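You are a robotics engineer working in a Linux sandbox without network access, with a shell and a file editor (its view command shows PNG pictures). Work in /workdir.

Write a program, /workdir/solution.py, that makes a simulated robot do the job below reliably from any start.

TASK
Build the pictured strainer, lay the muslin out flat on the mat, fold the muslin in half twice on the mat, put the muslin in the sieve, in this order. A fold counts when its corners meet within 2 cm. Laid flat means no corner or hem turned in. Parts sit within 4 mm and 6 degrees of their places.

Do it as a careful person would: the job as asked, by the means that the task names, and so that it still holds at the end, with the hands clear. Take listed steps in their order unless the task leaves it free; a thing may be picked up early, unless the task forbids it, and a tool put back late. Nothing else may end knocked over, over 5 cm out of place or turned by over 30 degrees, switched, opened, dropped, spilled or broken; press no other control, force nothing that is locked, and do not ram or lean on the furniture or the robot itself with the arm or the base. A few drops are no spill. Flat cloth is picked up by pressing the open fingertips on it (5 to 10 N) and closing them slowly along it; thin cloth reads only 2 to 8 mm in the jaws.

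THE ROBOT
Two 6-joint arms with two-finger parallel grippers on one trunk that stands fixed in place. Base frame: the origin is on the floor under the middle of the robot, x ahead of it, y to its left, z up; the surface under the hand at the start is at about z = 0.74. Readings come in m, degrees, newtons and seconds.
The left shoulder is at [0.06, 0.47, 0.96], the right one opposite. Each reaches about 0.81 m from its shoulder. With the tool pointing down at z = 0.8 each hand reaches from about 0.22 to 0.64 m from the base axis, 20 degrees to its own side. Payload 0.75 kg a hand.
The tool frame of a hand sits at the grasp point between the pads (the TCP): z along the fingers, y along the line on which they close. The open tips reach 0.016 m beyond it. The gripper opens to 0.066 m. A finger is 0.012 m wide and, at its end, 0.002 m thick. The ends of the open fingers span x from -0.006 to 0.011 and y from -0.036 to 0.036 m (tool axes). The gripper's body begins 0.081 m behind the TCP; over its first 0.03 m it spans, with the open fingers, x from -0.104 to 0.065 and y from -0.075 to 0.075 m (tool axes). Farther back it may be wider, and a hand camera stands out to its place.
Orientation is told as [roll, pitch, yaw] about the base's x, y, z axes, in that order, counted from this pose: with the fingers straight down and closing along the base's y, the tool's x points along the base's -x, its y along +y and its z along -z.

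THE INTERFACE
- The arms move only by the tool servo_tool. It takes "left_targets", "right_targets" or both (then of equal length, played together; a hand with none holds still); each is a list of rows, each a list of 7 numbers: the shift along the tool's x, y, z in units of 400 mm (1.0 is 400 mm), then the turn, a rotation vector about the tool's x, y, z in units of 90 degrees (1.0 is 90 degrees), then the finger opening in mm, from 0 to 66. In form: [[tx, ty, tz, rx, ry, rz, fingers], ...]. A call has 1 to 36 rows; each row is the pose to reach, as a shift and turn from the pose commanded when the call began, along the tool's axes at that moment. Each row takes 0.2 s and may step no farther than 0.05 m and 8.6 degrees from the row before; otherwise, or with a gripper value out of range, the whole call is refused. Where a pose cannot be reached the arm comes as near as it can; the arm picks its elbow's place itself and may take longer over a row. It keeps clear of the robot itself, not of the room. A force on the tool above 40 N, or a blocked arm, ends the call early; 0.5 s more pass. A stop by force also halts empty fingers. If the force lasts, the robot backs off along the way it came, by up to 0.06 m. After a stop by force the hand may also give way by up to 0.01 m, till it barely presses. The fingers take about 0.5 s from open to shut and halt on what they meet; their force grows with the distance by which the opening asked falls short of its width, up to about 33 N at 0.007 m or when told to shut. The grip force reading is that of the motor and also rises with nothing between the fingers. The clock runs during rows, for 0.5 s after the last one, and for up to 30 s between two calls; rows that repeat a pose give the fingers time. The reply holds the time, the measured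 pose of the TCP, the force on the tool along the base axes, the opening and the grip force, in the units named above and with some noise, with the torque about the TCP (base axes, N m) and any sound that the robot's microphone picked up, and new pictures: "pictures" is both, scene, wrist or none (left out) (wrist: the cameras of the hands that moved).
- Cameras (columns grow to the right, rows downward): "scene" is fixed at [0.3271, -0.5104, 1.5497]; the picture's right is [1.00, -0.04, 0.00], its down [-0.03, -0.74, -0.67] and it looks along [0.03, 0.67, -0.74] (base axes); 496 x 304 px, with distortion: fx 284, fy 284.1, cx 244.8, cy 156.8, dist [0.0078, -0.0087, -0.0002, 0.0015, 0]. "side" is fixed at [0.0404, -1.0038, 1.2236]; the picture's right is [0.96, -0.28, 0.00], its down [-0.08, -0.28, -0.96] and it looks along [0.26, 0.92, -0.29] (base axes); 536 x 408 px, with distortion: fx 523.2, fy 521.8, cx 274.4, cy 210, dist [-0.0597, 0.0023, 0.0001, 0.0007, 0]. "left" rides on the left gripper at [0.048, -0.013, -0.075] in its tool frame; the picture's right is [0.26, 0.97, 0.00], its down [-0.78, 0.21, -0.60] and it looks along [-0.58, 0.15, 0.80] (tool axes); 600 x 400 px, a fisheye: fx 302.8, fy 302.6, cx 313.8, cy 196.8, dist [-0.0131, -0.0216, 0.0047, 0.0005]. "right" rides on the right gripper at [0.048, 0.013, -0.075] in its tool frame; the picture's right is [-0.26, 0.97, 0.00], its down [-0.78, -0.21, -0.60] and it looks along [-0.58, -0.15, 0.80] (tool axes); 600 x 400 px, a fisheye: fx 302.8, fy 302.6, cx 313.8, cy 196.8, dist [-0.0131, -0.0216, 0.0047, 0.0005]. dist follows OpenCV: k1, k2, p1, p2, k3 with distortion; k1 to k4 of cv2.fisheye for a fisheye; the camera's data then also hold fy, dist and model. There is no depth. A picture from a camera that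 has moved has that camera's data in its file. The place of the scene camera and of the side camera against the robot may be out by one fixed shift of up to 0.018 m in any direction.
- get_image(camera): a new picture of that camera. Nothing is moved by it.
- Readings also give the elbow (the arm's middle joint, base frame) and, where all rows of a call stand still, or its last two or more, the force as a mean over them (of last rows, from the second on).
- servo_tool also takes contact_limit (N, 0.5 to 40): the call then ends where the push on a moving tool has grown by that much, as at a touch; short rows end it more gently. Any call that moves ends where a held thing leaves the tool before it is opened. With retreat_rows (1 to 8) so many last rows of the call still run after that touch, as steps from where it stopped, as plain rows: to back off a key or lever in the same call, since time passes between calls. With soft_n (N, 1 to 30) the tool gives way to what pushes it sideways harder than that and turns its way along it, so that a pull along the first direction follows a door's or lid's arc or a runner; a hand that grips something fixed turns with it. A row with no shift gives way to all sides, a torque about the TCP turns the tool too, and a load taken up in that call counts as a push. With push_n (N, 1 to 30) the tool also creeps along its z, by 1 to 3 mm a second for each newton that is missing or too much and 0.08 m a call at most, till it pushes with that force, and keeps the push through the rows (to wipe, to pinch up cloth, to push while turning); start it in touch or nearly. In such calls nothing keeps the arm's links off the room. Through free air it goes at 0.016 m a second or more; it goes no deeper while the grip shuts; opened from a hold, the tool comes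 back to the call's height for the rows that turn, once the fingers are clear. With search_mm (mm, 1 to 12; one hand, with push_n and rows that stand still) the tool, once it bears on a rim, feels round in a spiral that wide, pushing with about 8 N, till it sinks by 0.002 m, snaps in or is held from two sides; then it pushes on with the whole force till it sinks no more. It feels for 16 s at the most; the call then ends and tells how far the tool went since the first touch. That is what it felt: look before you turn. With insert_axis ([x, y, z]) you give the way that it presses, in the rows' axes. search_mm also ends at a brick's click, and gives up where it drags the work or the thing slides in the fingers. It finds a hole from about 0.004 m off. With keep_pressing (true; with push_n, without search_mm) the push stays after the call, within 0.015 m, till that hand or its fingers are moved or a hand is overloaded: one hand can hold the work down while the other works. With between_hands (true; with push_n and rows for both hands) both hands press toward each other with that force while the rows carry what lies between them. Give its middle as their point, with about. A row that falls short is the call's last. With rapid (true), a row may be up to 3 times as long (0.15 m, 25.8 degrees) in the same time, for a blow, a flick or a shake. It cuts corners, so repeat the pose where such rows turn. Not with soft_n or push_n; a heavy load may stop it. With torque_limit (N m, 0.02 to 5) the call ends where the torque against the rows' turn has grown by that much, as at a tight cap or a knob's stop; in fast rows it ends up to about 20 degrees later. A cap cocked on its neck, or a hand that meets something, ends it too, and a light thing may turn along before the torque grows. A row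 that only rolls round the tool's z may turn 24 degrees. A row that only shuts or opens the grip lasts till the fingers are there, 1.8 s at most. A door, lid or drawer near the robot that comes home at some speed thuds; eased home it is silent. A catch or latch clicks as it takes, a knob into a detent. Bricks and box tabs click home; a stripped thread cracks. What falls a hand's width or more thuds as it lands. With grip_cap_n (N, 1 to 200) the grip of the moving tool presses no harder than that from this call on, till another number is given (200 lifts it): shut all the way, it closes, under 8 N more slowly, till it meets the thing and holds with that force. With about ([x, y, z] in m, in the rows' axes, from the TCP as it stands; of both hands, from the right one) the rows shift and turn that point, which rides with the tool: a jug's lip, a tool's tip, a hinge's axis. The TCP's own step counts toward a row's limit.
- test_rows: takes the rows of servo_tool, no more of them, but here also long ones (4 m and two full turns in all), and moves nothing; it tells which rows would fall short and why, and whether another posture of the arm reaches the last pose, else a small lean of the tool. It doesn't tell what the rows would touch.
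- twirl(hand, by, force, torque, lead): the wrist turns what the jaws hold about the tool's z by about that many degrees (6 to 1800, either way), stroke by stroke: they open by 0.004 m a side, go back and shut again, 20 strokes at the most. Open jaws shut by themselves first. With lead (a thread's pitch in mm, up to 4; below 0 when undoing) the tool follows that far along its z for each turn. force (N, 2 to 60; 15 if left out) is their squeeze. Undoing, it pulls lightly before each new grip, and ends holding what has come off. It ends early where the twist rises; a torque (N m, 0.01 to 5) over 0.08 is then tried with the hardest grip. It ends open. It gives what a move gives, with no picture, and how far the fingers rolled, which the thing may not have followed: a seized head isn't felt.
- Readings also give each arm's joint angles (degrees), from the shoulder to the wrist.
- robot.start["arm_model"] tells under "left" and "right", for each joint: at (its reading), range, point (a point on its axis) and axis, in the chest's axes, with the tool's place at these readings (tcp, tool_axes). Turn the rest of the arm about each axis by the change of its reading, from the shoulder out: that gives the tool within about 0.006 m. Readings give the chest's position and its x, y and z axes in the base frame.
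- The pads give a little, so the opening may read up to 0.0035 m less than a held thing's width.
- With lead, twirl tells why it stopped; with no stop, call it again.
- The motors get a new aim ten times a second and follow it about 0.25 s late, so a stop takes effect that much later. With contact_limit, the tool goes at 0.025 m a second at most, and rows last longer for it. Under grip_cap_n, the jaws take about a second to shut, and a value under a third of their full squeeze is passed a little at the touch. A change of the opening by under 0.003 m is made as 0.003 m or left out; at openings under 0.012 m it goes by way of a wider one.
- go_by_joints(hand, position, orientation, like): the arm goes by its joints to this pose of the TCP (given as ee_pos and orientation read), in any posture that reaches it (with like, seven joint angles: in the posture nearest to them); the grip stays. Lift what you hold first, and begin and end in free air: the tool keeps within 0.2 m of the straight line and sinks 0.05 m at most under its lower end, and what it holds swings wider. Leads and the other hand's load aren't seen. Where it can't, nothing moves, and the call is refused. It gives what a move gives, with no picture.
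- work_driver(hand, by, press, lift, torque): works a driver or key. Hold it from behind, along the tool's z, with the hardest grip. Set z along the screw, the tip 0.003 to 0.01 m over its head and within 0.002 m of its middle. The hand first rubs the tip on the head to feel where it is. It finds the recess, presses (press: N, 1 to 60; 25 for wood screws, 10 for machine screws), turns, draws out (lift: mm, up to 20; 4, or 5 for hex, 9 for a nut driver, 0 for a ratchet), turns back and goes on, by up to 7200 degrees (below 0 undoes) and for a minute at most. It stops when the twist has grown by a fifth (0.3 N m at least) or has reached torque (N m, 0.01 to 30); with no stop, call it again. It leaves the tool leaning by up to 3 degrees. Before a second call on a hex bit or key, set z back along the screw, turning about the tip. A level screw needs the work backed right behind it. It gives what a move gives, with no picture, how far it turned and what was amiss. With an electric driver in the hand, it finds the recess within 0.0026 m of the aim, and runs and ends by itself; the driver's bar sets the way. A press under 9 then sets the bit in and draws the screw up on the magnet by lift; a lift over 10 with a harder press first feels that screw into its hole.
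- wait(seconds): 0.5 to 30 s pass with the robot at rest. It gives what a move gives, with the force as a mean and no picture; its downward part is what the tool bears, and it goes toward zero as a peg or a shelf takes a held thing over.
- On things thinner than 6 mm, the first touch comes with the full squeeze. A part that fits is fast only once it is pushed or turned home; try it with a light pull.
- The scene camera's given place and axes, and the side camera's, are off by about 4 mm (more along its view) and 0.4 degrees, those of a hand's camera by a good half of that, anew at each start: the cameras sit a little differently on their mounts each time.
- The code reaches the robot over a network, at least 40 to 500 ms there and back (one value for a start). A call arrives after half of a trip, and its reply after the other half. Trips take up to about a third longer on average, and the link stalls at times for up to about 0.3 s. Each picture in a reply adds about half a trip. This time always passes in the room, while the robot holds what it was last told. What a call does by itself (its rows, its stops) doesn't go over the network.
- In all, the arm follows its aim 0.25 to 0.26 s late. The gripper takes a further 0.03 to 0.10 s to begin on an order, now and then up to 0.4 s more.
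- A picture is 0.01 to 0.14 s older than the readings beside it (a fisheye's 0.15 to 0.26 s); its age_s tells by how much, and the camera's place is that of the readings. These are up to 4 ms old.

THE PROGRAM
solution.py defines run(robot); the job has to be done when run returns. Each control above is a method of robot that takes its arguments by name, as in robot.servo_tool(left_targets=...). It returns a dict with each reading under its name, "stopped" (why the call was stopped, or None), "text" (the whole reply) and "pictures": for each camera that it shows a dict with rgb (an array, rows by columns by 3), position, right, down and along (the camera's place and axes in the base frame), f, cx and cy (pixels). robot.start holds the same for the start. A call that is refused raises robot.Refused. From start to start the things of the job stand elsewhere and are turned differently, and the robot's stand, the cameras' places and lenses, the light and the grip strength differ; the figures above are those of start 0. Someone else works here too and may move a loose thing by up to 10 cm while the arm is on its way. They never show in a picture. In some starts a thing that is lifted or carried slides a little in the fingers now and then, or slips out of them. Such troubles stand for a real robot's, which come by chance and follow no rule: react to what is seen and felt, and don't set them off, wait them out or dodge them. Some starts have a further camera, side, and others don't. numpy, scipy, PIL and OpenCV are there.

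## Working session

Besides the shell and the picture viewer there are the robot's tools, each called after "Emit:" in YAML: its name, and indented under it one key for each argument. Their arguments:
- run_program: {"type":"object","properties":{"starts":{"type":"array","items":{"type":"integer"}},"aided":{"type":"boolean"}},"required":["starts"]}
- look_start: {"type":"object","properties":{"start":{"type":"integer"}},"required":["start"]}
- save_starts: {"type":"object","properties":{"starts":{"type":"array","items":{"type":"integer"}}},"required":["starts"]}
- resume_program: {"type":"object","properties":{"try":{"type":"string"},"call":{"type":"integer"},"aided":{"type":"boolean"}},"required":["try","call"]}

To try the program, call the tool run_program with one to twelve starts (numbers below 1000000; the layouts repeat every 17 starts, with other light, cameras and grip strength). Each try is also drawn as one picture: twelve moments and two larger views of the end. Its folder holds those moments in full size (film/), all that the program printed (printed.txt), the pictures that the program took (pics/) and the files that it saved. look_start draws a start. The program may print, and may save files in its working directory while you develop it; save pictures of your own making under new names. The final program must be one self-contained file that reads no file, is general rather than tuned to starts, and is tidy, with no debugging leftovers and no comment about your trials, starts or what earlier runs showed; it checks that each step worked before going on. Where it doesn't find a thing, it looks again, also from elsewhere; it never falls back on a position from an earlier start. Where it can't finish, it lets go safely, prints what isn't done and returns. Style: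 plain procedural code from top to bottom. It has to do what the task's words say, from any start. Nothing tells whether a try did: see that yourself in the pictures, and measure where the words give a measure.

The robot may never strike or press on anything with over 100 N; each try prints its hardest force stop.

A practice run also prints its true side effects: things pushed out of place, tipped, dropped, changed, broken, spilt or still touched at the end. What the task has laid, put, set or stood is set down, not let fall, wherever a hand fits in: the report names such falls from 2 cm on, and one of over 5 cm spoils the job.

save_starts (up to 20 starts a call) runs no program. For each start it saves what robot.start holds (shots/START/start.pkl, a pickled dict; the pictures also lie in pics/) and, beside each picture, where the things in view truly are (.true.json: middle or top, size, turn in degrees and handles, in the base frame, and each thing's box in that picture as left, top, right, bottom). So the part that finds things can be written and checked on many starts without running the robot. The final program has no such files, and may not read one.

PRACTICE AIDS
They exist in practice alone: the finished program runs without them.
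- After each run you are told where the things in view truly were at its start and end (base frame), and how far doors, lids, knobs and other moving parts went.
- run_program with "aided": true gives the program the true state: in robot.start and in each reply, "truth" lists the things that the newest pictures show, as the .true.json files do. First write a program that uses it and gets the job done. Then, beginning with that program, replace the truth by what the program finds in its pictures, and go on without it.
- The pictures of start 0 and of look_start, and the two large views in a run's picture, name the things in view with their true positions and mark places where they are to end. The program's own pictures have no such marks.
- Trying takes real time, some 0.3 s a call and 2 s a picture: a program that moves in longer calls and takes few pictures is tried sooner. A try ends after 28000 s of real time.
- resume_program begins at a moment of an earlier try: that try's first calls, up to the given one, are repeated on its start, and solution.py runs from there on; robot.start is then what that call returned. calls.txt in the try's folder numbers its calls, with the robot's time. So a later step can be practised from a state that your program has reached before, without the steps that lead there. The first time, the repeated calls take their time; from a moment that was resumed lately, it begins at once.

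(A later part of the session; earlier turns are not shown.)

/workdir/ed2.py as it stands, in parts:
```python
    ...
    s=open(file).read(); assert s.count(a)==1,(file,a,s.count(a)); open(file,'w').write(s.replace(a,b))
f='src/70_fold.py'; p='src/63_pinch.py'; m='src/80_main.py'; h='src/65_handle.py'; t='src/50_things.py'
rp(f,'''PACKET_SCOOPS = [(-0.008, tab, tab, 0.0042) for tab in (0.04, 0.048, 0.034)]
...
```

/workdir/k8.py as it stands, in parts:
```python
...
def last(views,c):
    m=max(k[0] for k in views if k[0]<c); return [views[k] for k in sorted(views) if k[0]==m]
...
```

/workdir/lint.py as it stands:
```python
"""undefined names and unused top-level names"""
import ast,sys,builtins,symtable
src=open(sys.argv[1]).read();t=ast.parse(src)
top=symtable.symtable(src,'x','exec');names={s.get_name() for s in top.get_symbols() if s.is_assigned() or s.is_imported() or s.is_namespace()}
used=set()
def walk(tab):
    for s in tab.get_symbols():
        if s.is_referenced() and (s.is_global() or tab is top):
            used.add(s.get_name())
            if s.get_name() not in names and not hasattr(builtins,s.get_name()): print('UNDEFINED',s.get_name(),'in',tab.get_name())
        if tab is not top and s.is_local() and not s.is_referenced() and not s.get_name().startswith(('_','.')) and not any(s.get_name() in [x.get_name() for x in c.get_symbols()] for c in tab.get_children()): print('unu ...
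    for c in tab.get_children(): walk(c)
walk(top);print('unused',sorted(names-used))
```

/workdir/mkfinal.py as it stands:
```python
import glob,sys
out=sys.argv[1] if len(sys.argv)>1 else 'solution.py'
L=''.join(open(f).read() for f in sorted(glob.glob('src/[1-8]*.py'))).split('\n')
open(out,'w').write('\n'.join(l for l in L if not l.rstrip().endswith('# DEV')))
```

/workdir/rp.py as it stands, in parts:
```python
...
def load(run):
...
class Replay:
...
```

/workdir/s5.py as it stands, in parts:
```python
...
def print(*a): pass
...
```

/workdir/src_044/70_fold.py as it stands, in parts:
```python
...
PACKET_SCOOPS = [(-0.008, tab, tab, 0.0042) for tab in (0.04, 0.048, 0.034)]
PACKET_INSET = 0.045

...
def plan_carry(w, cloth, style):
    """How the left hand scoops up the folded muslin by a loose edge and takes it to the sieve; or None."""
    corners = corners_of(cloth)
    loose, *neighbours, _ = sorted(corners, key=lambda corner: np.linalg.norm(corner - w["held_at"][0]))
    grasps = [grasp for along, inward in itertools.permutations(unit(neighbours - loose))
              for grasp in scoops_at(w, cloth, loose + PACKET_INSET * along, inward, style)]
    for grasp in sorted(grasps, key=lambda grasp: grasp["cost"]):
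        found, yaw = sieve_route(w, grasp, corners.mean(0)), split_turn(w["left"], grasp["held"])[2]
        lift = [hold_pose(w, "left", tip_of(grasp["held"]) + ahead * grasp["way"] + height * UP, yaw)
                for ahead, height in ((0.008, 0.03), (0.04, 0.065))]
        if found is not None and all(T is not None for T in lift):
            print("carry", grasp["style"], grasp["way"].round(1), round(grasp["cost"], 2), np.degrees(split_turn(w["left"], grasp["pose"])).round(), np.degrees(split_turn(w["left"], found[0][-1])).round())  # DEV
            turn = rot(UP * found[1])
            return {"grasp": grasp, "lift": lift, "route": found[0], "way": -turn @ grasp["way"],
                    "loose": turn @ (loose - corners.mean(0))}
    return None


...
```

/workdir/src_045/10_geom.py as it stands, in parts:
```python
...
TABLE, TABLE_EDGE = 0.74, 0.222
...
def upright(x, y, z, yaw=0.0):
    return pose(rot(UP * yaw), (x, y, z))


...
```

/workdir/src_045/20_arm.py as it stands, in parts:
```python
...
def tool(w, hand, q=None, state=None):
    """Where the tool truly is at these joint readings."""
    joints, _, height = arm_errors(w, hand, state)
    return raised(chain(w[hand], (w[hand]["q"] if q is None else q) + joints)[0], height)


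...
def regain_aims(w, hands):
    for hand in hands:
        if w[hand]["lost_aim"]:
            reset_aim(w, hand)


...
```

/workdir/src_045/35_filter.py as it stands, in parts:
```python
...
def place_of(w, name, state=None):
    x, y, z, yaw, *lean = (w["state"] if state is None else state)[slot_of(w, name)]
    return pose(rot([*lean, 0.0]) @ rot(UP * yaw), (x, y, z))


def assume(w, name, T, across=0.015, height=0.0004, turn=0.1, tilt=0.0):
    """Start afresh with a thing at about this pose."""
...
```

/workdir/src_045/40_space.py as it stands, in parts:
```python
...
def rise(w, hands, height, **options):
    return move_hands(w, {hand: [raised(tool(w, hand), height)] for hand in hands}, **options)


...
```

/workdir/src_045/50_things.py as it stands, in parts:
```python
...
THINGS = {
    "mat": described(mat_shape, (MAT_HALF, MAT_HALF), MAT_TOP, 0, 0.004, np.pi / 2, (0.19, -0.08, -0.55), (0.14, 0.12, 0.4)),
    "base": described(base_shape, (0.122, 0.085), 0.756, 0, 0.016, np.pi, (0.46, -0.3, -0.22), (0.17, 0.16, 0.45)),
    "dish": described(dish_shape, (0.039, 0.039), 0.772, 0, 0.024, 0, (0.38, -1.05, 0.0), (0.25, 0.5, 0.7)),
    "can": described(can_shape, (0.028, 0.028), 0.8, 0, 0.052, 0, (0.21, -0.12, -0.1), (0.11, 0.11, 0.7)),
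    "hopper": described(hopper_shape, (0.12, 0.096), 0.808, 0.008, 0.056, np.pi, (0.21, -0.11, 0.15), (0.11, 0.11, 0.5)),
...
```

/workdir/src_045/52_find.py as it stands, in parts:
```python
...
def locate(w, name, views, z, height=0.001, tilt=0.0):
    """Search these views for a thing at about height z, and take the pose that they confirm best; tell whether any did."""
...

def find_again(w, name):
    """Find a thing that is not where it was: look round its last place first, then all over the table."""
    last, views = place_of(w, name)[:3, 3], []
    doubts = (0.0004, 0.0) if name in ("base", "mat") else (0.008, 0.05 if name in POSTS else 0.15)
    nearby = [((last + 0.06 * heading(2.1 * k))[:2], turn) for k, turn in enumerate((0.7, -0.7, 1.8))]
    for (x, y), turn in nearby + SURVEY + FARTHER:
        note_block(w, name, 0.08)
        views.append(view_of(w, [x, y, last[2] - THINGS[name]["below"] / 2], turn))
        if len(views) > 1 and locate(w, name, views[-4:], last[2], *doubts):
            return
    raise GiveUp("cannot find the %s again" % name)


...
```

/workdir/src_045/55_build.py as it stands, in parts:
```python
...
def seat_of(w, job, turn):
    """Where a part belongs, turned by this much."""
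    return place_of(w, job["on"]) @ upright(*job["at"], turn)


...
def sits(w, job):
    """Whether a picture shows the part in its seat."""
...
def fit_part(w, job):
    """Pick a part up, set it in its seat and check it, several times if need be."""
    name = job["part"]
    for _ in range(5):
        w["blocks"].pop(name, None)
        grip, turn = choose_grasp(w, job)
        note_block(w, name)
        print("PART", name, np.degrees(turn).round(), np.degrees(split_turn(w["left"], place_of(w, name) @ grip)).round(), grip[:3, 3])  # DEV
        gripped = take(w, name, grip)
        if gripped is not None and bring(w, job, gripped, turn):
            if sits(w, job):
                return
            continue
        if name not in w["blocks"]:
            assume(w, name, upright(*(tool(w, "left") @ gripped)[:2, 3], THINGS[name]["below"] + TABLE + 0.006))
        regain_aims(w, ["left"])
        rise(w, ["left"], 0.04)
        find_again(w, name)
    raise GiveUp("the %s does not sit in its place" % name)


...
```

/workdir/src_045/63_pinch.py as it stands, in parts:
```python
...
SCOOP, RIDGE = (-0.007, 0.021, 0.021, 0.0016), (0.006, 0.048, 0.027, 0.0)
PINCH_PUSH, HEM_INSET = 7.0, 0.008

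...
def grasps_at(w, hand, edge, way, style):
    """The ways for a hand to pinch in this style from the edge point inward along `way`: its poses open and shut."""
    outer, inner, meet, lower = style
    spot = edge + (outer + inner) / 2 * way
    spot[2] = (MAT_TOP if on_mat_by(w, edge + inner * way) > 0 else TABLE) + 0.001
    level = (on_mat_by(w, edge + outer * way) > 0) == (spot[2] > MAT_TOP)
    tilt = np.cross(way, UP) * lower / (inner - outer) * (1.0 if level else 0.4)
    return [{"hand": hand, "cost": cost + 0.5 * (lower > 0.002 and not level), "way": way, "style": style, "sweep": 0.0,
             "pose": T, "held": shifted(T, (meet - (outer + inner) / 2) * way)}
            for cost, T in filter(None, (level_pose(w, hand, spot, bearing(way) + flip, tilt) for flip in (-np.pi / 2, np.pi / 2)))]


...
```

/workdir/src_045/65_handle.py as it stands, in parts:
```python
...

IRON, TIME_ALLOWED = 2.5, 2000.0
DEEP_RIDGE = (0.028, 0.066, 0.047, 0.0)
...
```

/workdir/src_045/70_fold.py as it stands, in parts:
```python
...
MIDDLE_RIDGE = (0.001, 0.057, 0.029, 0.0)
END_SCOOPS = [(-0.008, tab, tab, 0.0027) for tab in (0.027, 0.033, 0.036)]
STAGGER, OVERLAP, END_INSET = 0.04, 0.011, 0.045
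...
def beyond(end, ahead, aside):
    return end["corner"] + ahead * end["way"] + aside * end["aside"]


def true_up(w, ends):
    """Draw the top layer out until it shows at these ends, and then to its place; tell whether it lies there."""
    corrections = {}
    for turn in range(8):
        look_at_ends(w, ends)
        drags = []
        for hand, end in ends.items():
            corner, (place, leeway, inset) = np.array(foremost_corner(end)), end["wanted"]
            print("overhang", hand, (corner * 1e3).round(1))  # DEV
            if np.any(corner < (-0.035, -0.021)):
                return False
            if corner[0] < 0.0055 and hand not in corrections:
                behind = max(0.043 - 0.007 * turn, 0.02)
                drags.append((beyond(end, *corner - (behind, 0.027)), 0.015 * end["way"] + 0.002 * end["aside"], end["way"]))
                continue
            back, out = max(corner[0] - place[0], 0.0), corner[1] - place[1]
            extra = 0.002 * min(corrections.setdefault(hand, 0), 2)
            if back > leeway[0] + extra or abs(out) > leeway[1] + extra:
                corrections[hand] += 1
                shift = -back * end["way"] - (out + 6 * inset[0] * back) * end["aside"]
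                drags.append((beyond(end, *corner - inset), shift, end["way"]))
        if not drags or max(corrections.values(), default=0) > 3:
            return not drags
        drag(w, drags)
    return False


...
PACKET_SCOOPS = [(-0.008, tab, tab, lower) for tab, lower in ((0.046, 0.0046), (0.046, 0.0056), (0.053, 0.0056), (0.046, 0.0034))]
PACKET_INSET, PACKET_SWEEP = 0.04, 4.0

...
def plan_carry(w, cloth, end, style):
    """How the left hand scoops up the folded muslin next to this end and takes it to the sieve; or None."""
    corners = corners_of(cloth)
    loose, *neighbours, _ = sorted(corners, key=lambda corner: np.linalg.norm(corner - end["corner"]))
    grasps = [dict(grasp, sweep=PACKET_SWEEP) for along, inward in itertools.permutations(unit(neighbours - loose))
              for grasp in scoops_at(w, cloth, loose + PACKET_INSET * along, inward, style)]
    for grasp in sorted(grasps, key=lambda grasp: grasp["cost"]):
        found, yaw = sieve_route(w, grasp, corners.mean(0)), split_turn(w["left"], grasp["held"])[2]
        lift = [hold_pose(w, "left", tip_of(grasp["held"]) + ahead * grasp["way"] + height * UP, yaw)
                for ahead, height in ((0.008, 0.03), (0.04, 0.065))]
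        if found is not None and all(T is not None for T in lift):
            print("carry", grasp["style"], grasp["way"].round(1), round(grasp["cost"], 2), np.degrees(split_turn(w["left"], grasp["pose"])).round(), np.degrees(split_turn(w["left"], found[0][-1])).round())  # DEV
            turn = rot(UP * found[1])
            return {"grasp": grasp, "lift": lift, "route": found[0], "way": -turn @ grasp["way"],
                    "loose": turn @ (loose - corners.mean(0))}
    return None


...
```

```bash
cd /workdir && cat > ed9.py <<'E'
def rp(file,a,b):
    s=open(file).read(); assert s.count(a)==1,(file,a,s.count(a)); open(file,'w').write(s.replace(a,b))
f='src/70_fold.py'; p='src/63_pinch.py'; h='src/65_handle.py'; b='src/55_build.py'; n='src/52_find.py'
rp(n,'''def find_again(w, name):
    """Find a thing that is not where it was: look round its last place first, then all over the table."""''','''def find_again(w, name, other_heights=()):
    """Find a thing that is not where it was: look round its last place first, then all over the table."""''')
rp(n,'locate(w, name, views[-4:], last[2], *doubts):','any(locate(w, name, views[-4:], z, *doubts) for z in (last[2], *other_heights)):')
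rp(b,'''        if name not in w["blocks"]:
            assume(w, name, upright(*(tool(w, "left") @ gripped)[:2, 3], THINGS[name]["below"] + TABLE + 0.006))
        regain_aims(w, ["left"])
        rise(w, ["left"], 0.04)
        find_again(w, name)
''','''        seat, heights = seat_of(w, job, turn)[:3, 3], []
        if name not in w["blocks"]:
            fell = (tool(w, "left") @ gripped)[:2, 3]
            heights = [THINGS[name]["below"] + TABLE + 0.006, seat[2] + job["depth"] / 2]
            assume(w, name, upright(*fell, heights.pop(int(np.linalg.norm(fell - seat[:2]) < 0.06))))
        regain_aims(w, ["left"])
        rise(w, ["left"], 0.04)
        find_again(w, name, heights)
        if np.linalg.norm(place_of(w, name)[:3, 3] - seat) < 0.004 and sits(w, job):
            return
''')
rp(f,'if np.any(corner < (-0.035, -0.021)):','if np.any(corner < (-0.035, -0.021)) or corner.max() > 0.045:')
rp(f,'''                drags.append((beyond(end, *corner - inset), shift, end["way"]))''','''                drags.append((beyond(end, *corner - inset + (0.005 * (corrections[hand] > 1), 0)), shift, end["way"]))''')
rp(f,'END_SCOOPS = [(-0.008, tab, tab, 0.0027) for tab in (0.027, 0.033, 0.036)]','END_SCOOPS = [(-0.008, tab, tab, lower) for tab, lower in ((0.027, 0.0027), (0.035, 0.0038), (0.04, 0.0048))]')
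rp(p,'"sweep": 0.0,\n','"sweep": SWEEP * (lower > 0.003),\n')
rp(p,'PINCH_PUSH, HEM_INSET = 7.0, 0.008','PINCH_PUSH, SWEEP, HEM_INSET = 7.0, 4.0, 0.008')
rp(f,'PACKET_INSET, PACKET_SWEEP = 0.04, 4.0','PACKET_INSET = 0.04')
rp(f,'[dict(grasp, sweep=PACKET_SWEEP) for along','[grasp for along')
rp(h,'2.5, 2000.0','2.5, 2400.0')
E
python3 ed9.py; for d in runs/045_start*; do if grep -q "F2 end" $d/log.txt; then echo == $d; grep -E "F2 |carry |in sieve" $d/log.txt | tail -12 | cut -c1-150; fi; done
```

```text
== runs/045_start102
[249 776.1] F2 trued     L2   3  -4  3 | U2   4  -2  3 | U1   4   0  4 | L1   5   0 11 | spread 9 planar 5
[253 788.0] F2 dragged   L2   3  -3  3 | U2   5  -3  2 | U1   4  -0  4 | L1   6  -1 11 | spread 10 planar 6
[255 800.6] F2 seen      L2   3  -3  3 | U2   5  -3  2 | U1   4  -0  4 | L1   6  -1 11 | spread 10 planar 6
[255 800.6] carry (-0.008, 0.046, 0.046, 0.0046) [-0.7 -0.8  0. ] 0.0 [ -4.   3. -41.] [ 0. -0.  1.]
[261 819.9] F2 pinched   L2 -27  -9 30 | U2  -7  -1 39 | U1 -10   3 39 | L1 -12  -4 54 | spread 27 planar 13
[262 822.7] F2 lifted    L2 -77  -6 72 | U2   0  -2 80 | U1  -3   1 80 | L1 -11  -9 94 | spread 26 planar 14
[265 831.3] F2 hanging   L2  45 218280 | U2   0  -2285 | U1  -2  -0285 | L1   1 -12301 | spread 24 planar 12
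[266 836.6] F2 down      L2  95 258132 | U2  -3  -4137 | U1  -8  -4139 | L1  -6 -15156 | spread 29 planar 16
[268 841.5] F2 laid      L2 105 273121 | U2   2   0122 | U1   9   1125 | L1   4   0141 | spread 20 planar 9
[275 857.8] in sieve 0.58 0.0 151.2764 215.718 9902
[275 857.8] F2 stroked   L2 105 272121 | U2   3   1122 | U1  11   1122 | L1   8   5127 | spread 11 planar 11
[280 870.1] F2 end       L2 105 272121 | U2   2   0122 | U1  11   1122 | L1   6   5127 | spread 11 planar 11
== runs/045_start103
[289 849.8] F2 trued     L2   8  -4  1 | U2  -3   4  1 | U1  -1   7  2 | L1 -12   4 10 | spread 16 planar 13
[293 861.0] F2 dragged   L2   8  -4  1 | U2  -3   4  1 | U1  -1   7  2 | L1 -13   5  7 | spread 15 planar 14
[295 873.4] F2 seen      L2   8  -4  1 | U2  -3   4  1 | U1  -1   7  2 | L1 -13   5  7 | spread 15 planar 14
[295 873.4] carry (-0.008, 0.046, 0.046, 0.0046) [-0.7 -0.7  0. ] 0.0 [ -4.   3. -41.] [ 0. -0.  3.]
[301 891.6] F2 pinched   L2 -26 -12 25 | U2  -5   6 52 | U1  -8  17 53 | L1 -13  13 42 | spread 34 planar 18
[302 894.4] F2 lifted    L2 -69  -9 65 | U2  -5   5 91 | U1 -13  16 91 | L1 -18  13 79 | spread 33 planar 22
[305 902.3] F2 hanging   L2  65 199275 | U2  -6   1301 | U1 -20   4301 | L1 -19  -1289 | spread 33 planar 20
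[306 907.6] F2 down      L2 107 235129 | U2  -6   3153 | U1 -20   6155 | L1 -18   2144 | spread 33 planar 21
[308 912.2] F2 laid      L2 115 248120 | U2   1   8130 | U1  -3  13139 | L1 -12   2141 | spread 24 planar 14
[315 927.8] in sieve 0.56 0.0 183.5229 254.9827 10125
[315 927.8] F2 stroked   L2 118 241120 | U2  -3  15120 | U1  -6  21123 | L1 -14  12130 | spread 22 planar 22
[320 939.5] F2 end       L2 118 239120 | U2  -3  17120 | U1  -6  22124 | L1 -14  12126 | spread 23 planar 23
== runs/045_start104
[341 1029.9] F2 trued     L2   9  -9  1 | U2 -13  -1  2 | U1   4   9  4 | L1  -6   9 16 | spread 20 planar 20
[345 1041.0] F2 dragged   L2   9  -9  1 | U2 -13  -0  2 | U1   4   9  4 | L1  -6   8 15 | spread 19 planar 19
[347 1051.5] F2 seen      L2   9  -9  1 | U2 -13  -0  2 | U1   4   9  4 | L1  -6   8 15 | spread 19 planar 19
[347 1051.5] carry (-0.008, 0.046, 0.046, 0.0046) [-0.7 -0.7  0. ] 0.0 [ -4.   3. -44.] [ 0. -0. -3.]
[353 1070.1] F2 pinched   L2 -27 -19 36 | U2   0   0 40 | U1  10   9 42 | L1 -11   6 61 | spread 28 planar 21
[354 1072.9] F2 lifted    L2 -68 -19 73 | U2   0   0 78 | U1   8  10 80 | L1 -16   4 97 | spread 30 planar 25
[357 1081.1] F2 hanging   L2   4 260284 | U2  -1  -1288 | U1   3  12292 | L1 -14 -10308 | spread 32 planar 28
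[358 1086.3] F2 down      L2  44 299136 | U2   1  -2142 | U1   6  10146 | L1 -13  -6162 | spread 29 planar 24
[360 1090.8] F2 laid      L2  78 317126 | U2  -7  -1131 | U1   1  10127 | L1  -7  15145 | spread 25 planar 16
[367 1106.3] in sieve 0.48 0.0 159.9613 254.0106 10031
[367 1106.3] F2 stroked   L2  85 318120 | U2 -18  -2121 | U1  -7  10121 | L1 -12  13135 | spread 23 planar 18
[372 1117.8] F2 end       L2  85 318120 | U2 -19  -2121 | U1  -7   8122 | L1 -12  12135 | spread 23 planar 19
== runs/045_start107
[324 952.9] F2 trued     L2  -9   2  1 | U2  -1   3  3 | U1  -0  11  3 | L1  14  -2 11 | spread 21 planar 19
[328 963.3] F2 dragged   L2  -9   2  1 | U2  -1   3  2 | U1   1   9  2 | L1  15  -5 12 | spread 21 planar 19
[329 967.1] F2 seen      L2  -9   2  1 | U2  -1   3  2 | U1   1   9  2 | L1  15  -5 12 | spread 21 planar 19
[329 967.1] carry (-0.008, 0.046, 0.046, 0.0056) [-0.6 -0.8  0. ] 0.0 [ -5.   4. -36.] [ 0. -0.  0.]
[335 984.3] F2 pinched   L2 -25  -6 29 | U2  -5   4 32 | U1   1  -3 37 | L1   9 -10 37 | spread 20 planar 19
[336 986.9] F2 lifted    L2 -66 -10 72 | U2  -3   4 74 | U1   2  -2 79 | L1   9  -9 80 | spread 19 planar 18
[339 994.3] F2 hanging   L2  64 224279 | U2  -6   1280 | U1   3  -2286 | L1  13  -2287 | spread 20 planar 19
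[340 999.4] F2 down      L2 106 261132 | U2  -5   3134 | U1   2   1140 | L1  11  -1142 | spread 19 planar 17
[342 1003.8] F2 laid      L2 113 272125 | U2  -7   0126 | U1  -3   4125 | L1   9   6128 | spread 17 planar 17
[349 1017.9] in sieve 0.59 0.0 173.3901 254.986 10539
[349 1017.9] F2 stroked   L2 113 273122 | U2  -6   0123 | U1  -3   4122 | L1  11   2126 | spread 17 planar 17
[354 1028.7] F2 end       L2 112 272122 | U2  -5   1123 | U1  -2   5122 | L1  12   1126 | spread 17 planar 17
== runs/045_start109
[253 754.9] F2 trued     L2   8  -6  1 | U2   1  -3  3 | U1  -4  -2 10 | L1   2  -7  8 | spread 10 planar 7
[257 766.1] F2 dragged   L2   8  -6  1 | U2   1  -2  3 | U1   1   1  7 | L1   2  -6  7 | spread 9 planar 7
[259 776.5] F2 seen      L2   8  -6  1 | U2   1  -2  3 | U1   1   1  7 | L1   2  -6  7 | spread 9 planar 7
[259 776.5] carry (-0.008, 0.046, 0.046, 0.0046) [-0.7 -0.8  0. ] 0.0 [ -4.   3. -41.] [ 0. -0. -3.]
[265 794.5] F2 pinched   L2 -21 -13 23 | U2   0   0 28 | U1   6   1 38 | L1   5  -3 35 | spread 16 planar 6
[266 797.0] F2 lifted    L2 -63 -11 65 | U2  -0  -1 70 | U1   5  -1 80 | L1   4  -5 77 | spread 16 planar 6
[269 805.0] F2 hanging   L2   2 256274 | U2   1  -1279 | U1   4   3288 | L1   6  -1285 | spread 15 planar 6
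[270 810.2] F2 down      L2  46 290131 | U2   1  -2135 | U1   6   2144 | L1   8  -1141 | spread 14 planar 8
[272 814.6] F2 laid      L2  67 305120 | U2   1   1122 | U1   4   3130 | L1   5   2128 | spread 11 planar 5
[279 830.3] in sieve 0.59 0.0 190.1437 253.9821 9874
[279 830.3] F2 stroked   L2  76 297119 | U2   4  12120 | U1   2  15126 | L1   4  11126 | spread 16 planar 15
[284 841.9] F2 end       L2  76 296119 | U2   3  15120 | U1   2  16126 | L1   3  13125 | spread 18 planar 16
== runs/045_start99
[363 1111.7] F2 trued     L2  10  -4  1 | U2  -1   1  2 | U1   1   5  2 | L1   0   4  3 | spread 5 planar 5
[367 1123.7] F2 dragged   L2  10  -4  1 | U2  -1   1  2 | U1   1   5  3 | L1   0   4  4 | spread 5 planar 5
[369 1136.4] F2 seen      L2  10  -4  1 | U2  -1   1  2 | U1   1   5  3 | L1   0   4  4 | spread 5 planar 5
[369 1136.4] carry (-0.008, 0.046, 0.046, 0.0046) [-0.7 -0.7  0. ] 0.0 [ -4.   3. -42.] [ 0. -0.  2.]
[375 1155.7] F2 pinched   L2 -18 -11 34 | U2   2   3 36 | U1  -3   4 43 | L1  -5   8 43 | spread 13 planar 9
[376 1158.4] F2 lifted    L2 -59 -10 73 | U2   2   3 75 | U1  -5   5 81 | L1  -6   8 81 | spread 13 planar 10
[379 1166.7] F2 hanging   L2  26 217279 | U2  -1   1283 | U1  -2   2284 | L1  -4   3286 | spread 9 planar 5
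[380 1172.1] F2 down      L2  69 255131 | U2  -3   1137 | U1  -5   2137 | L1  -7   2139 | spread 11 planar 7
[382 1181.5] F2 laid      L2  73 259120 | U2   0   7123 | U1   7  12122 | L1   2  14124 | spread 15 planar 14
[389 1198.5] in sieve 0.53 0.0 185.2695 254.9852 9921
[389 1198.5] F2 stroked   L2  73 259120 | U2  -0   8123 | U1  11  15120 | L1   4  16120 | spread 18 planar 18
[394 1210.3] F2 end       L2  73 259120 | U2  -1   7123 | U1  11  14120 | L1   4  16120 | spread 18 planar 18
```

```bash
cd /workdir && grep -A1 -h "\] seen 1\.\|\] seen 0\.9[89]" runs/045_start10[0258]/log.txt | head -12 | cut -c1-260; cat > an9.py <<'E'
import re,glob,numpy as np,pickle
rows=[]
for d in sorted(glob.glob('runs/04[345]_start*')):
    try: s,L=pickle.load(open(d+'/log.pkl','rb'))
    except Exception as e: continue
    lines=open(d+'/log.txt').read().split('\n')
    for i,l in enumerate(lines):
        m=re.match(r'\[ *(\d+) +([\d.]+)\] seen ([\d.]+) ([\d.e-]+) \[(.*?)\] gaps \[(.*?)\] \[(.*?)\]',l)
        if not m or float(m[3])<0.975: continue
        k=int(m[1]); tr=None
        for kk in range(k-1,max(k-4,0),-1):
            for t in L[kk][2].get('truth') or []:
                if 'own_corners' in t: tr=t
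            if tr: break
        if not tr: continue
        c=np.array(tr['own_corners']); cen=c.mean(0)
        # ideal square fit, robust to one bad corner
        best=None
        z=(c[:,0]+1j*c[:,1])
        for sgn in (1,-1):
            ideal=0.24/np.sqrt(2)*(sgn*1j)**np.arange(4)
            for drop in range(4):
                keep=[j for j in range(4) if j!=drop]
                a=z[keep]-z[keep].mean(); b=ideal[keep]-ideal[keep].mean(); r=(a*b.conj()).sum(); r/=abs(r)
                e=np.abs(z-(z[keep].mean()+r*(ideal-ideal[keep].mean())))
                if best is None or e[keep].max()<best[0]: best=(e[keep].max(),e)
        acc=any('FLAT' in x for x in lines[i+1:i+5])
        nxt=[x for x in lines[i+1:i+5] if 'mend' in x]
        rows.append((d[5:],float(m[2]),float(m[3]),min(map(float,m[5].split()))*1e3,max(map(float,m[6].split())),max(map(float,m[7].split())),best[1].max()*1e3,(c[:,2].max()-.744)*1e3,(tr['foot_top_z'][1]-.744)*1e3 if 'foot_top_z' in tr else -1,'ACC' if acc else 'mend' if nxt else 'rej'))
for r in sorted(rows,key=lambda r:-r[2]): print('%s t%5.0f sh %.3f side %3.0f gap %2.0f blunt %2.0f | true off %3.0f cz %2.0f top %2.0f %s'%r)
E
python3 an9.py
```

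```text
[231 645.4] seen 1.06 0.0048 [0.246  0.2486 0.2478 0.2456] gaps [5. 0. 1. 2.] [7. 3. 5. 4.] 0
[231 645.4]   cloth seen [[0.304, -0.123, 0.749], [0.292, 0.112, 0.745], [0.512, 0.144, 0.757], [0.542, -0.094, 0.745]] 0.99 0.757 [0.235 0.223 0.24  0.24 ]
--
[302 882.8] seen 0.999 0.0217 [0.2403 0.2429 0.2326 0.2492] gaps [ 0. 10.  2. 34.] [ 2.  8.  0. 30.] 0
[302 882.8]   cloth seen [[0.627, -0.023, 0.756], [0.398, -0.056, 0.745], [0.357, 0.177, 0.749], [0.561, 0.146, 0.749]] 0.92 0.756 [0.232 0.237 0.206 0.182]
--
[317 929.0] seen 1.053 0.0069 [0.2465 0.2477 0.2426 0.2494] gaps [0. 6. 0. 9.] [ 2.  8.  0. 10.] 0
[317 929.0]   cloth seen [[0.608, -0.069, 0.757], [0.38, -0.095, 0.745], [0.338, 0.14, 0.746], [0.583, 0.157, 0.744]] 0.99 0.757 [0.23  0.239 0.246 0.228]
--
[176 523.7] seen 1.018 0.0148 [0.2391 0.2512 0.2451 0.2328] gaps [5. 4. 0. 3.] [6. 0. 4. 0.] 0
[176 523.7]   cloth seen [[0.507, 0.116, 0.751], [0.268, 0.083, 0.746], [0.31, -0.153, 0.745], [0.54, -0.103, 0.768]] 0.97 0.768 [0.241 0.24  0.236 0.222]
--
044_start97 t  254 sh 1.064 side 246 gap  4 blunt  9 | true off   8 cz 11 top -1 ACC
045_start100 t  645 sh 1.060 side 246 gap  5 blunt  7 | true off  18 cz 13 top -1 ACC
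044_start97 t  229 sh 1.057 side 244 gap 10 blunt 15 | true off  17 cz 12 top -1 mend
043_start75 t  729 sh 1.056 side 242 gap  4 blunt 10 | true off   5 cz  8 top -1 ACC
044_start98 t  115 sh 1.056 side 241 gap  5 blunt  4 | true off   7 cz  6 top -1 ACC
044_start92 t  489 sh 1.055 side 245 gap 11 blunt 15 | true off   9 cz 12 top -1 mend
045_start100 t  929 sh 1.053 side 243 gap  9 blunt 10 | true off  16 cz 13 top -1 ACC
045_start102 t  593 sh 1.053 side 243 gap  1 blunt  2 | true off   6 cz 16 top -1 ACC
044_start91 t  160 sh 1.052 side 242 gap  7 blunt 11 | true off  11 cz  6 top -1 ACC
044_start92 t  415 sh 1.051 side 244 gap  7 blunt 15 | true off   8 cz 10 top -1 mend
044_start92 t  645 sh 1.051 side 244 gap  7 blunt 12 | true off   9 cz 10 top -1 rej
045_start104 t  786 sh 1.051 side 243 gap  1 blunt  3 | true off   4 cz 14 top -1 ACC
045_start107 t  681 sh 1.051 side 245 gap  4 blunt  6 | true off  14 cz 16 top -1 ACC
044_start92 t  338 sh 1.050 side 244 gap 10 blunt 14 | true off  11 cz 11 top -1 mend
043_start78 t  605 sh 1.048 side 241 gap  5 blunt  4 | true off   5 cz 10 top -1 ACC
043_start85 t  605 sh 1.048 side 244 gap  7 blunt 10 | true off  10 cz 12 top -1 rej
044_start92 t  564 sh 1.048 side 242 gap 10 blunt 14 | true off  10 cz 13 top -1 mend
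043_start75 t  662 sh 1.047 side 240 gap  9 blunt 16 | true off  13 cz  7 top -1 mend
043_start86 t  740 sh 1.047 side 244 gap  3 blunt  7 | true off   7 cz  9 top -1 ACC
045_start99 t  874 sh 1.047 side 243 gap  6 blunt  8 | true off   7 cz 10 top -1 ACC
043_start76 t  491 sh 1.046 side 243 gap  6 blunt  9 | true off  18 cz  5 top -1 ACC
044_start92 t  367 sh 1.046 side 242 gap 12 blunt 17 | true off  15 cz 11 top -1 rej
044_start92 t  444 sh 1.046 side 244 gap 13 blunt 17 | true off  14 cz 11 top -1 rej
044_start95 t  157 sh 1.046 side 242 gap  6 blunt  7 | true off  14 cz 15 top -1 ACC
043_start75 t  497 sh 1.045 side 245 gap 12 blunt 15 | true off  12 cz  9 top -1 mend
043_start77 t  808 sh 1.045 side 242 gap  6 blunt  7 | true off  10 cz  5 top -1 ACC
043_start75 t  558 sh 1.044 side 242 gap 11 blunt 16 | true off  31 cz  7 top -1 mend
043_start77 t  609 sh 1.044 side 241 gap  5 blunt  4 | true off   5 cz 17 top -1 ACC
043_start83 t  615 sh 1.044 side 244 gap  3 blunt  7 | true off   6 cz  8 top -1 ACC
044_start92 t  589 sh 1.044 side 240 gap 13 blunt 18 | true off  17 cz 14 top -1 rej
044_start92 t  514 sh 1.043 side 243 gap 10 blunt 16 | true off  15 cz 12 top -1 rej
043_start75 t  683 sh 1.042 side 239 gap  8 blunt 15 | true off   9 cz  6 top -1 rej
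045_start108 t  752 sh 1.042 side 241 gap  4 blunt 11 | true off   6 cz 10 top -1 rej
043_start75 t  583 sh 1.041 side 244 gap 16 blunt 22 | true off  42 cz  7 top -1 rej
044_start90 t  219 sh 1.041 side 242 gap  4 blunt  4 | true off   4 cz  9 top -1 ACC
045_start108 t  682 sh 1.041 side 242 gap  9 blunt 14 | true off  12 cz 12 top -1 rej
045_start109 t  577 sh 1.041 side 244 gap  9 blunt 10 | true off   6 cz  7 top -1 ACC
043_start81 t  497 sh 1.040 side 240 gap  4 blunt  5 | true off   8 cz  9 top -1 ACC
044_start87 t  176 sh 1.040 side 239 gap  6 blunt  8 | true off  12 cz  4 top -1 ACC
045_start105 t  537 sh 1.040 side 242 gap  5 blunt  9 | true off  10 cz 10 top -1 ACC
045_start106 t  767 sh 1.040 side 242 gap  7 blunt 12 | true off  13 cz  2 top -1 rej
043_start79 t  555 sh 1.039 side 238 gap  4 blunt  7 | true off  10 cz 14 top -1 ACC
045_start108 t  793 sh 1.039 side 242 gap  8 blunt 16 | true off  13 cz 15 top -1 mend
045_start106 t  746 sh 1.038 side 242 gap  7 blunt 11 | true off  12 cz  2 top -1 mend
045_start108 t  727 sh 1.038 side 240 gap  7 blunt 13 | true off   8 cz 10 top -1 mend
043_start82 t  549 sh 1.037 side 242 gap  5 blunt  8 | true off   9 cz  6 top -1 ACC
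043_start76 t  470 sh 1.036 side 235 gap  6 blunt 13 | true off  17 cz  5 top -1 mend
043_start84 t  739 sh 1.036 side 244 gap  7 blunt  9 | true off  18 cz 17 top -1 ACC
043_start85 t  565 sh 1.036 side 239 gap 11 blunt  9 | true off  13 cz 11 top -1 rej
043_start85 t  651 sh 1.036 side 236 gap  4 blunt  7 | true off   8 cz 13 top -1 ACC
045_start105 t  999 sh 1.036 side 243 gap 11 blunt 12 | true off  14 cz  9 top -1 rej
044_start88 t  371 sh 1.035 side 240 gap 14 blunt 15 | true off  15 cz  9 top -1 mend
045_start106 t  853 sh 1.033 side 242 gap 14 blunt 18 | true off  24 cz  3 top -1 rej
045_start108 t  662 sh 1.033 side 243 gap  8 blunt 11 | true off   8 cz 13 top -1 mend
044_start88 t  396 sh 1.032 side 239 gap 14 blunt 13 | true off  13 cz  9 top -1 ACC
045_start106 t  818 sh 1.032 side 239 gap 10 blunt 12 | true off  21 cz  1 top -1 mend
045_start106 t 1034 sh 1.032 side 239 gap 11 blunt 14 | true off  18 cz  8 top -1 rej
045_start99 t  781 sh 1.032 side 243 gap  7 blunt  7 | true off  17 cz  7 top -1 rej
045_start103 t  670 sh 1.031 side 238 gap  6 blunt  8 | true off   5 cz  4 top -1 ACC
045_start106 t  982 sh 1.031 side 242 gap 17 blunt 20 | true off  30 cz 10 top -1 rej
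044_start93 t  302 sh 1.029 side 237 gap  9 blunt  9 | true off   6 cz 10 top -1 ACC
045_start102 t  545 sh 1.027 side 235 gap  3 blunt  4 | true off  18 cz 24 top -1 rej
045_start108 t  612 sh 1.027 side 230 gap  5 blunt 17 | true off  10 cz  9 top -1 rej
045_start105 t  500 sh 1.026 side 242 gap  5 blunt  9 | true off   9 cz 10 top -1 mend
043_start86 t  682 sh 1.025 side 242 gap 17 blunt 20 | true off  44 cz  9 top -1 rej
045_start105 t  962 sh 1.024 side 234 gap 13 blunt 17 | true off  21 cz 10 top -1 mend
043_start75 t  519 sh 1.023 side 242 gap 11 blunt 15 | true off   9 cz  8 top -1 rej
044_start94 t  324 sh 1.022 side 237 gap 12 blunt 12 | true off  26 cz  3 top -1 ACC
043_start81 t  473 sh 1.021 side 238 gap  7 blunt  6 | true off  11 cz 10 top -1 mend
045_start108 t  814 sh 1.021 side 241 gap  9 blunt 12 | true off  10 cz 13 top -1 ACC
043_start80 t  773 sh 1.020 side 237 gap  6 blunt  7 | true off   3 cz 11 top -1 ACC
043_start83 t  573 sh 1.020 side 242 gap 10 blunt 13 | true off  22 cz  6 top -1 rej
043_start84 t  598 sh 1.020 side 241 gap  4 blunt  5 | true off  17 cz 10 top -1 rej
044_start96 t  200 sh 1.020 side 237 gap  5 blunt  5 | true off  13 cz 16 top -1 ACC
045_start109 t  532 sh 1.020 side 240 gap 19 blunt 18 | true off  42 cz  7 top -1 rej
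045_start106 t  696 sh 1.019 side 241 gap  6 blunt  6 | true off  20 cz  1 top -1 rej
044_start89 t  384 sh 1.018 side 236 gap 11 blunt  7 | true off  15 cz  7 top -1 ACC
045_start102 t  524 sh 1.018 side 233 gap  5 blunt  6 | true off  16 cz 24 top -1 mend
045_start106 t  924 sh 1.018 side 236 gap 16 blunt 19 | true off  27 cz  3 top -1 rej
045_start99 t  761 sh 1.017 side 237 gap  7 blunt  8 | true off  14 cz  8 top -1 mend
045_start109 t  497 sh 1.013 side 237 gap 19 blunt 18 | true off  40 cz 15 top -1 mend
045_start99 t  719 sh 1.013 side 237 gap  8 blunt  9 | true off  17 cz  8 top -1 rej
043_start80 t  731 sh 1.012 side 240 gap  9 blunt  7 | true off   9 cz 11 top -1 rej
045_start106 t  904 sh 1.012 side 233 gap 16 blunt 13 | true off  28 cz  1 top -1 mend
045_start106 t  961 sh 1.012 side 238 gap 15 blunt 17 | true off  26 cz 13 top -1 mend
043_start82 t  509 sh 1.011 side 236 gap  6 blunt  5 | true off   6 cz  1 top -1 rej
044_start89 t  340 sh 1.011 side 238 gap 15 blunt 11 | true off  17 cz  6 top -1 rej
044_start94 t  220 sh 1.011 side 232 gap 16 blunt 11 | true off  22 cz  9 top -1 mend
045_start105 t 1044 sh 1.010 side 230 gap 14 blunt 15 | true off  14 cz  9 top -1 rej
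043_start80 t  712 sh 1.009 side 224 gap 11 blunt  9 | true off  10 cz 12 top -1 mend
045_start103 t  649 sh 1.009 side 237 gap 11 blunt 14 | true off  12 cz  4 top -1 mend
045_start99 t  636 sh 1.009 side 232 gap  9 blunt  8 | true off  18 cz  4 top -1 rej
043_start77 t  729 sh 1.006 side 231 gap 21 blunt 15 | true off  51 cz  3 top -1 mend
043_start84 t  570 sh 1.006 side 236 gap  8 blunt  8 | true off  16 cz 11 top -1 mend
045_start99 t  676 sh 1.005 side 233 gap 10 blunt  9 | true off  18 cz  4 top -1 rej
044_start88 t  319 sh 1.004 side 236 gap 17 blunt 13 | true off  15 cz 13 top -1 rej
043_start77 t  766 sh 1.003 side 235 gap 28 blunt 26 | true off  59 cz  3 top -1 rej
044_start94 t  298 sh 1.003 side 230 gap 13 blunt  7 | true off  17 cz  5 top -1 mend
045_start106 t  676 sh 1.002 side 232 gap 12 blunt  7 | true off  18 cz  1 top -1 mend
045_start108 t  578 sh 1.002 side 224 gap 16 blunt 19 | true off  16 cz 11 top -1 mend
043_start75 t  623 sh 1.001 side 218 gap 18 blunt 11 | true off  28 cz  6 top -1 rej
043_start82 t  490 sh 0.999 side 232 gap 18 blunt 10 | true off  16 cz  9 top -1 mend
045_start100 t  883 sh 0.999 side 233 gap 34 blunt 30 | true off  77 cz 12 top -1 rej
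045_start99 t  824 sh 0.999 side 218 gap 17 blunt 10 | true off  38 cz  3 top -1 rej
043_start84 t  689 sh 0.997 side 222 gap 12 blunt  5 | true off  16 cz 13 top -1 rej
043_start83 t  537 sh 0.996 side 234 gap 12 blunt 13 | true off  18 cz  5 top -1 mend
044_start97 t  185 sh 0.996 side 223 gap 16 blunt 25 | true off  42 cz  8 top -1 rej
043_start84 t  655 sh 0.995 side 218 gap 12 blunt  6 | true off  14 cz 11 top -1 mend
044_start89 t  308 sh 0.995 side 235 gap 11 blunt 11 | true off  18 cz 13 top -1 mend
043_start86 t  646 sh 0.994 side 236 gap 20 blunt 24 | true off  39 cz 17 top -1 mend
044_start89 t  263 sh 0.993 side 238 gap 20 blunt 17 | true off  43 cz 11 top -1 rej
044_start95 t  109 sh 0.984 side 221 gap  9 blunt  7 | true off  26 cz 16 top -1 rej
045_start110 t  598 sh 0.979 side 232 gap 23 blunt 17 | true off  62 cz 27 top -1 rej
044_start92 t  244 sh 0.978 side 230 gap 18 blunt  7 | true off  14 cz 12 top -1 rej
044_start93 t  261 sh 0.976 side 223 gap 24 blunt 13 | true off  33 cz  9 top -1 rej
044_start94 t  242 sh 0.976 side 227 gap 13 blunt  7 | true off  26 cz  9 top -1 rej
045_start100 t  604 sh 0.976 side 218 gap 13 blunt  6 | true off  18 cz  4 top -1 rej
```

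```bash
cd /workdir && python3 mkfinal.py && python3 lint.py solution.py | grep -E "UNDEF|^unused \["; cat > rt.py <<'E'
import sys,time,rp
ns={}; exec(open('/workdir/solution.py').read(),ns)
R=rp.Replay(sys.argv[1])
if len(sys.argv)>2:
    _l=ns['locate']
    def locate(w,name,views,z,*a,**k):
        r=_l(w,name,views,z,*a,**k); print('locate',R.k,name,round(z,3),r,ns['place_of'](w,name)[:3,3].round(4),round(ns['tilt_of'](ns['place_of'](w,name))*57.3,1),flush=True); return r
    ns['locate']=locate
    _c=ns['choose_grasp']
    def choose_grasp(w,job):
        r=_c(w,job); print('grasp',R.k,job['part'],r[0][:3,3].round(4),r[1],flush=True); return r
    ns['choose_grasp']=choose_grasp
try: ns['run'](R)
except R.End as e: print('END',e)
print(R.k,len(R.L))
E
(time timeout 250 python3 rt.py 045_start101 v > rt101.txt 2>&1) 2>&1 | grep real & (time timeout 250 python3 rt.py 045_start102 > rt102.txt 2>&1) 2>&1 | grep real; wait; tail -8 rt101.txt; cat rt102.txt
```

```text
unused ['run']
real	0m45.139s
real	0m52.125s
grasp 92 post 3 [ 0.0028  0.0011 -0.011 ] -1.6635240434092657
grasp 105 hopper [-0.1056 -0.002   0.0117] 0.0
locate 116 hopper 0.866 False [0.3168 0.3933 0.8658] 0.0
locate 116 hopper 0.802 False [0.3168 0.3933 0.8658] 0.0
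locate 117 hopper 0.866 True [0.3211 0.3852 0.8656] 4.5
grasp 117 hopper [ 0.1056 -0.002   0.0117] 0.0
END end
130 130
Done after 407 s: build the strainer
Done after 593 s: lay the muslin out flat
Done after 695 s: fold it in half
Done after 788 s: fold it in half again
Done after 870 s: put it in the sieve
All done.
282 282
```

```bash
cd /workdir && grep -n "GiveUp(" src/*.py | cut -c1-170; grep -h "Stopped:\|Traceback\|Error" runs/04[0-5]_start*/log.txt | sed 's/^\[.*\] //' | sort | uniq -c; cat src/40_space.py | sed -n 60,161p
```

```text
src/10_geom.py:13:class GiveUp(Exception):
src/20_arm.py:93:        raise GiveUp("the %s arm cannot reach %s" % (hand, np.round(T[:3, 3], 2)))
src/52_find.py:122:    raise GiveUp("cannot find: " + ", ".join(sorted(set(THINGS) - w["found"])))
src/52_find.py:135:    raise GiveUp("cannot find the %s again" % name)
src/55_build.py:59:        raise GiveUp("no way to grip the " + name)
src/55_build.py:271:    raise GiveUp("the %s does not sit in its place" % name)
src/60_cloth.py:190:    raise GiveUp("cannot find the muslin")
src/65_handle.py:210:    raise GiveUp("the time allowed for the muslin is up")
src/70_fold.py:29:        raise GiveUp("cannot look at the fold")
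src/70_fold.py:360:        raise GiveUp("the muslin lies badly in the sieve")
      2 KeyError: 'found'
      9 Stopped: LATE
      1 Stopped: cannot find the hopper again
      2 Traceback (most recent call last):
    for lean in np.radians(np.arange(0, 66, 5)):
        for turn in (0.0, np.pi, 0.8, -0.8, 2.3, -2.3) if 0 < lean < 0.55 else (0.0,):
            T = at_tip(rot(heading(way + turn - np.pi / 2) * lean) @ tool_axes(yaw, pitch), point)
            if fits(w, hand, T, margin):
                return T
    return None


def watch_pose(w, hand, target, turn, distance, least=0.0, ahead=0.3):
    """A pose that fits, from which the hand's camera looks down on the target as steeply as it can."""
    way = outward(w, hand, target)
    in_tool = w[hand]["mount"][:3, 3] + distance * np.array([-np.sin(ahead), 0.0, np.cos(ahead)])
    for lean in np.arange(least, 1.1, 0.07):
        R = rot(heading(way - np.pi / 2) * lean) @ tool_axes(way + turn, ahead)
        T = pose(R, np.asarray(target, float) - R @ in_tool)
        if fits(w, hand, T, 0.03):
            return T
    return None


def park(hand):
    return pose(tool_axes(-SIDES[hand] * 1.3, -0.2), [0.32, SIDES[hand] * 0.33, 1.05])


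def clearance(w, poses):
    """The least gap that the hands, at these poses or where they are, leave to each other and to what stands there."""
    balls = [arm_balls(w, hand, poses[hand] if hand in poses else tool(w, hand)) for hand in HANDS]
    return min(gap_between(*balls), *(room_left(own, w["blocks"].values()) for own in balls))


def tightest(w, starts, route):
    paths, still = lay_path(w, starts, route, 0.04), {hand: tool(w, hand) for hand in HANDS}
    return min(clearance(w, {**still, **dict(zip(paths, poses))}) for poses in zip(*paths.values()))


def travel(w, goals, then=None, **options):
    """Take the hands to their goals through free air, by a detour if the straight way is too tight."""
    regain_aims(w, goals)
    starts = {hand: tool(w, hand) for hand in goals}
    enough, routes = min(0.02, clearance(w, goals) - 0.002, clearance(w, starts) - 0.002), []
    for aside, up in ((0, 0), (0.04, 0), (0, 0.06), (0.08, 0), (0.06, 0.08), (0.12, 0.04), (0, 0.16), (0.12, 0.16)):
        route = {hand: [shifted(T, [0, SIDES[hand] * aside, up]) for T in (starts[hand], goal) if aside or up] + [goal]
                 for hand, goal in goals.items()}
        routes.append((tightest(w, starts, route), route))
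        if routes[-1][0] >= enough:
            break
    route = max(routes, key=lambda pair: pair[0])[1]
    if max(r[0] for r in routes) < enough: print("TIGHT", max(r[0] for r in routes))  # DEV
    return move_hands(w, {hand: route[hand] + (then[hand] if then else []) for hand in goals}, **{"step": 0.042, **options})


def learn_touch(w, hand, height, doubt=0.0007):
    """Update the filter with the fingertips being at this height."""
    def tip_height(state):
        return tip_of(tool(w, hand, state=state))[2]

    J = np.array([tip_height(w["state"] + 1e-6 * d) - tip_height(w["state"]) for d in np.eye(len(w["state"]))]) / 1e-6
    gain = w["doubt"] @ J / (J @ w["doubt"] @ J + doubt ** 2)
    print("touch", hand, (tip_height(w["state"]) - height) * 1e3, np.sqrt(J @ w["doubt"] @ J) * 1e3)  # DEV
    w["state"] = w["state"] + gain * (height - tip_height(w["state"]))
    w["doubt"] = w["doubt"] - np.outer(gain, J @ w["doubt"])


def press(w, force, openings):
    """Bear down with this force where the tools are, while each hand's fingers take its openings."""
    aims = within_row_limits(w, {hand: [pressing_aim(w[hand], w[hand]["q"], force)] * len(own) for hand, own in openings.items()})
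    return play(w, aims, {hand: [own[0]] * (len(aims[hand]) - len(own)) + own for hand, own in openings.items()})


def watch(w, poses):
    """Go to these poses with open fingers and take a view from each."""
    if not travel(w, poses, grip=OPEN, pictures="wrist"):
        rise(w, poses, 0.06)
        travel(w, poses, grip=OPEN, pictures="wrist")
    pictures = w["reply"]["pictures"]
    return [make_view(w, hand, pictures[hand]) if hand in pictures else look(w, hand) for hand in poses]


def rise(w, hands, height, **options):
    return move_hands(w, {hand: [raised(tool(w, hand), height)] for hand in hands}, **options)


def touch_down(w, poses):
    """Lower the tools to these poses, and on by small steps until something holds them back."""
    goals = {hand: raised(T, -0.003) for hand, T in poses.items()}
    for _ in range(8):
        move_hands(w, {hand: [T] for hand, T in goals.items()}, step=0.005)
        print("down", *[(h, round(miss_of(w, h, T, TIP)[2] * 1e3, 1), w[h]["force"][2]) for h, T in goals.items()])  # DEV
        goals = {hand: raised(T, -0.004) for hand, T in goals.items() if miss_of(w, hand, T, TIP)[2] < 0.002}
        if not goals:
            break


def feel_height(w, spots, height):
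    """Touch a bare surface of known height with the shut fingertips, to learn where these are."""
    travel(w, {hand: raised(T, 0.07) for hand, T in spots.items()}, {hand: [raised(T, 0.018)] for hand, T in spots.items()},
           grip=0.0, learn=True)
    touch_down(w, {hand: raised(T, 0.009) for hand, T in spots.items()})
    press(w, 6.0, dict.fromkeys(spots, [0.0] * 2))
    for hand in spots:
        learn_touch(w, hand, height)
    rise(w, spots, 0.07)
```

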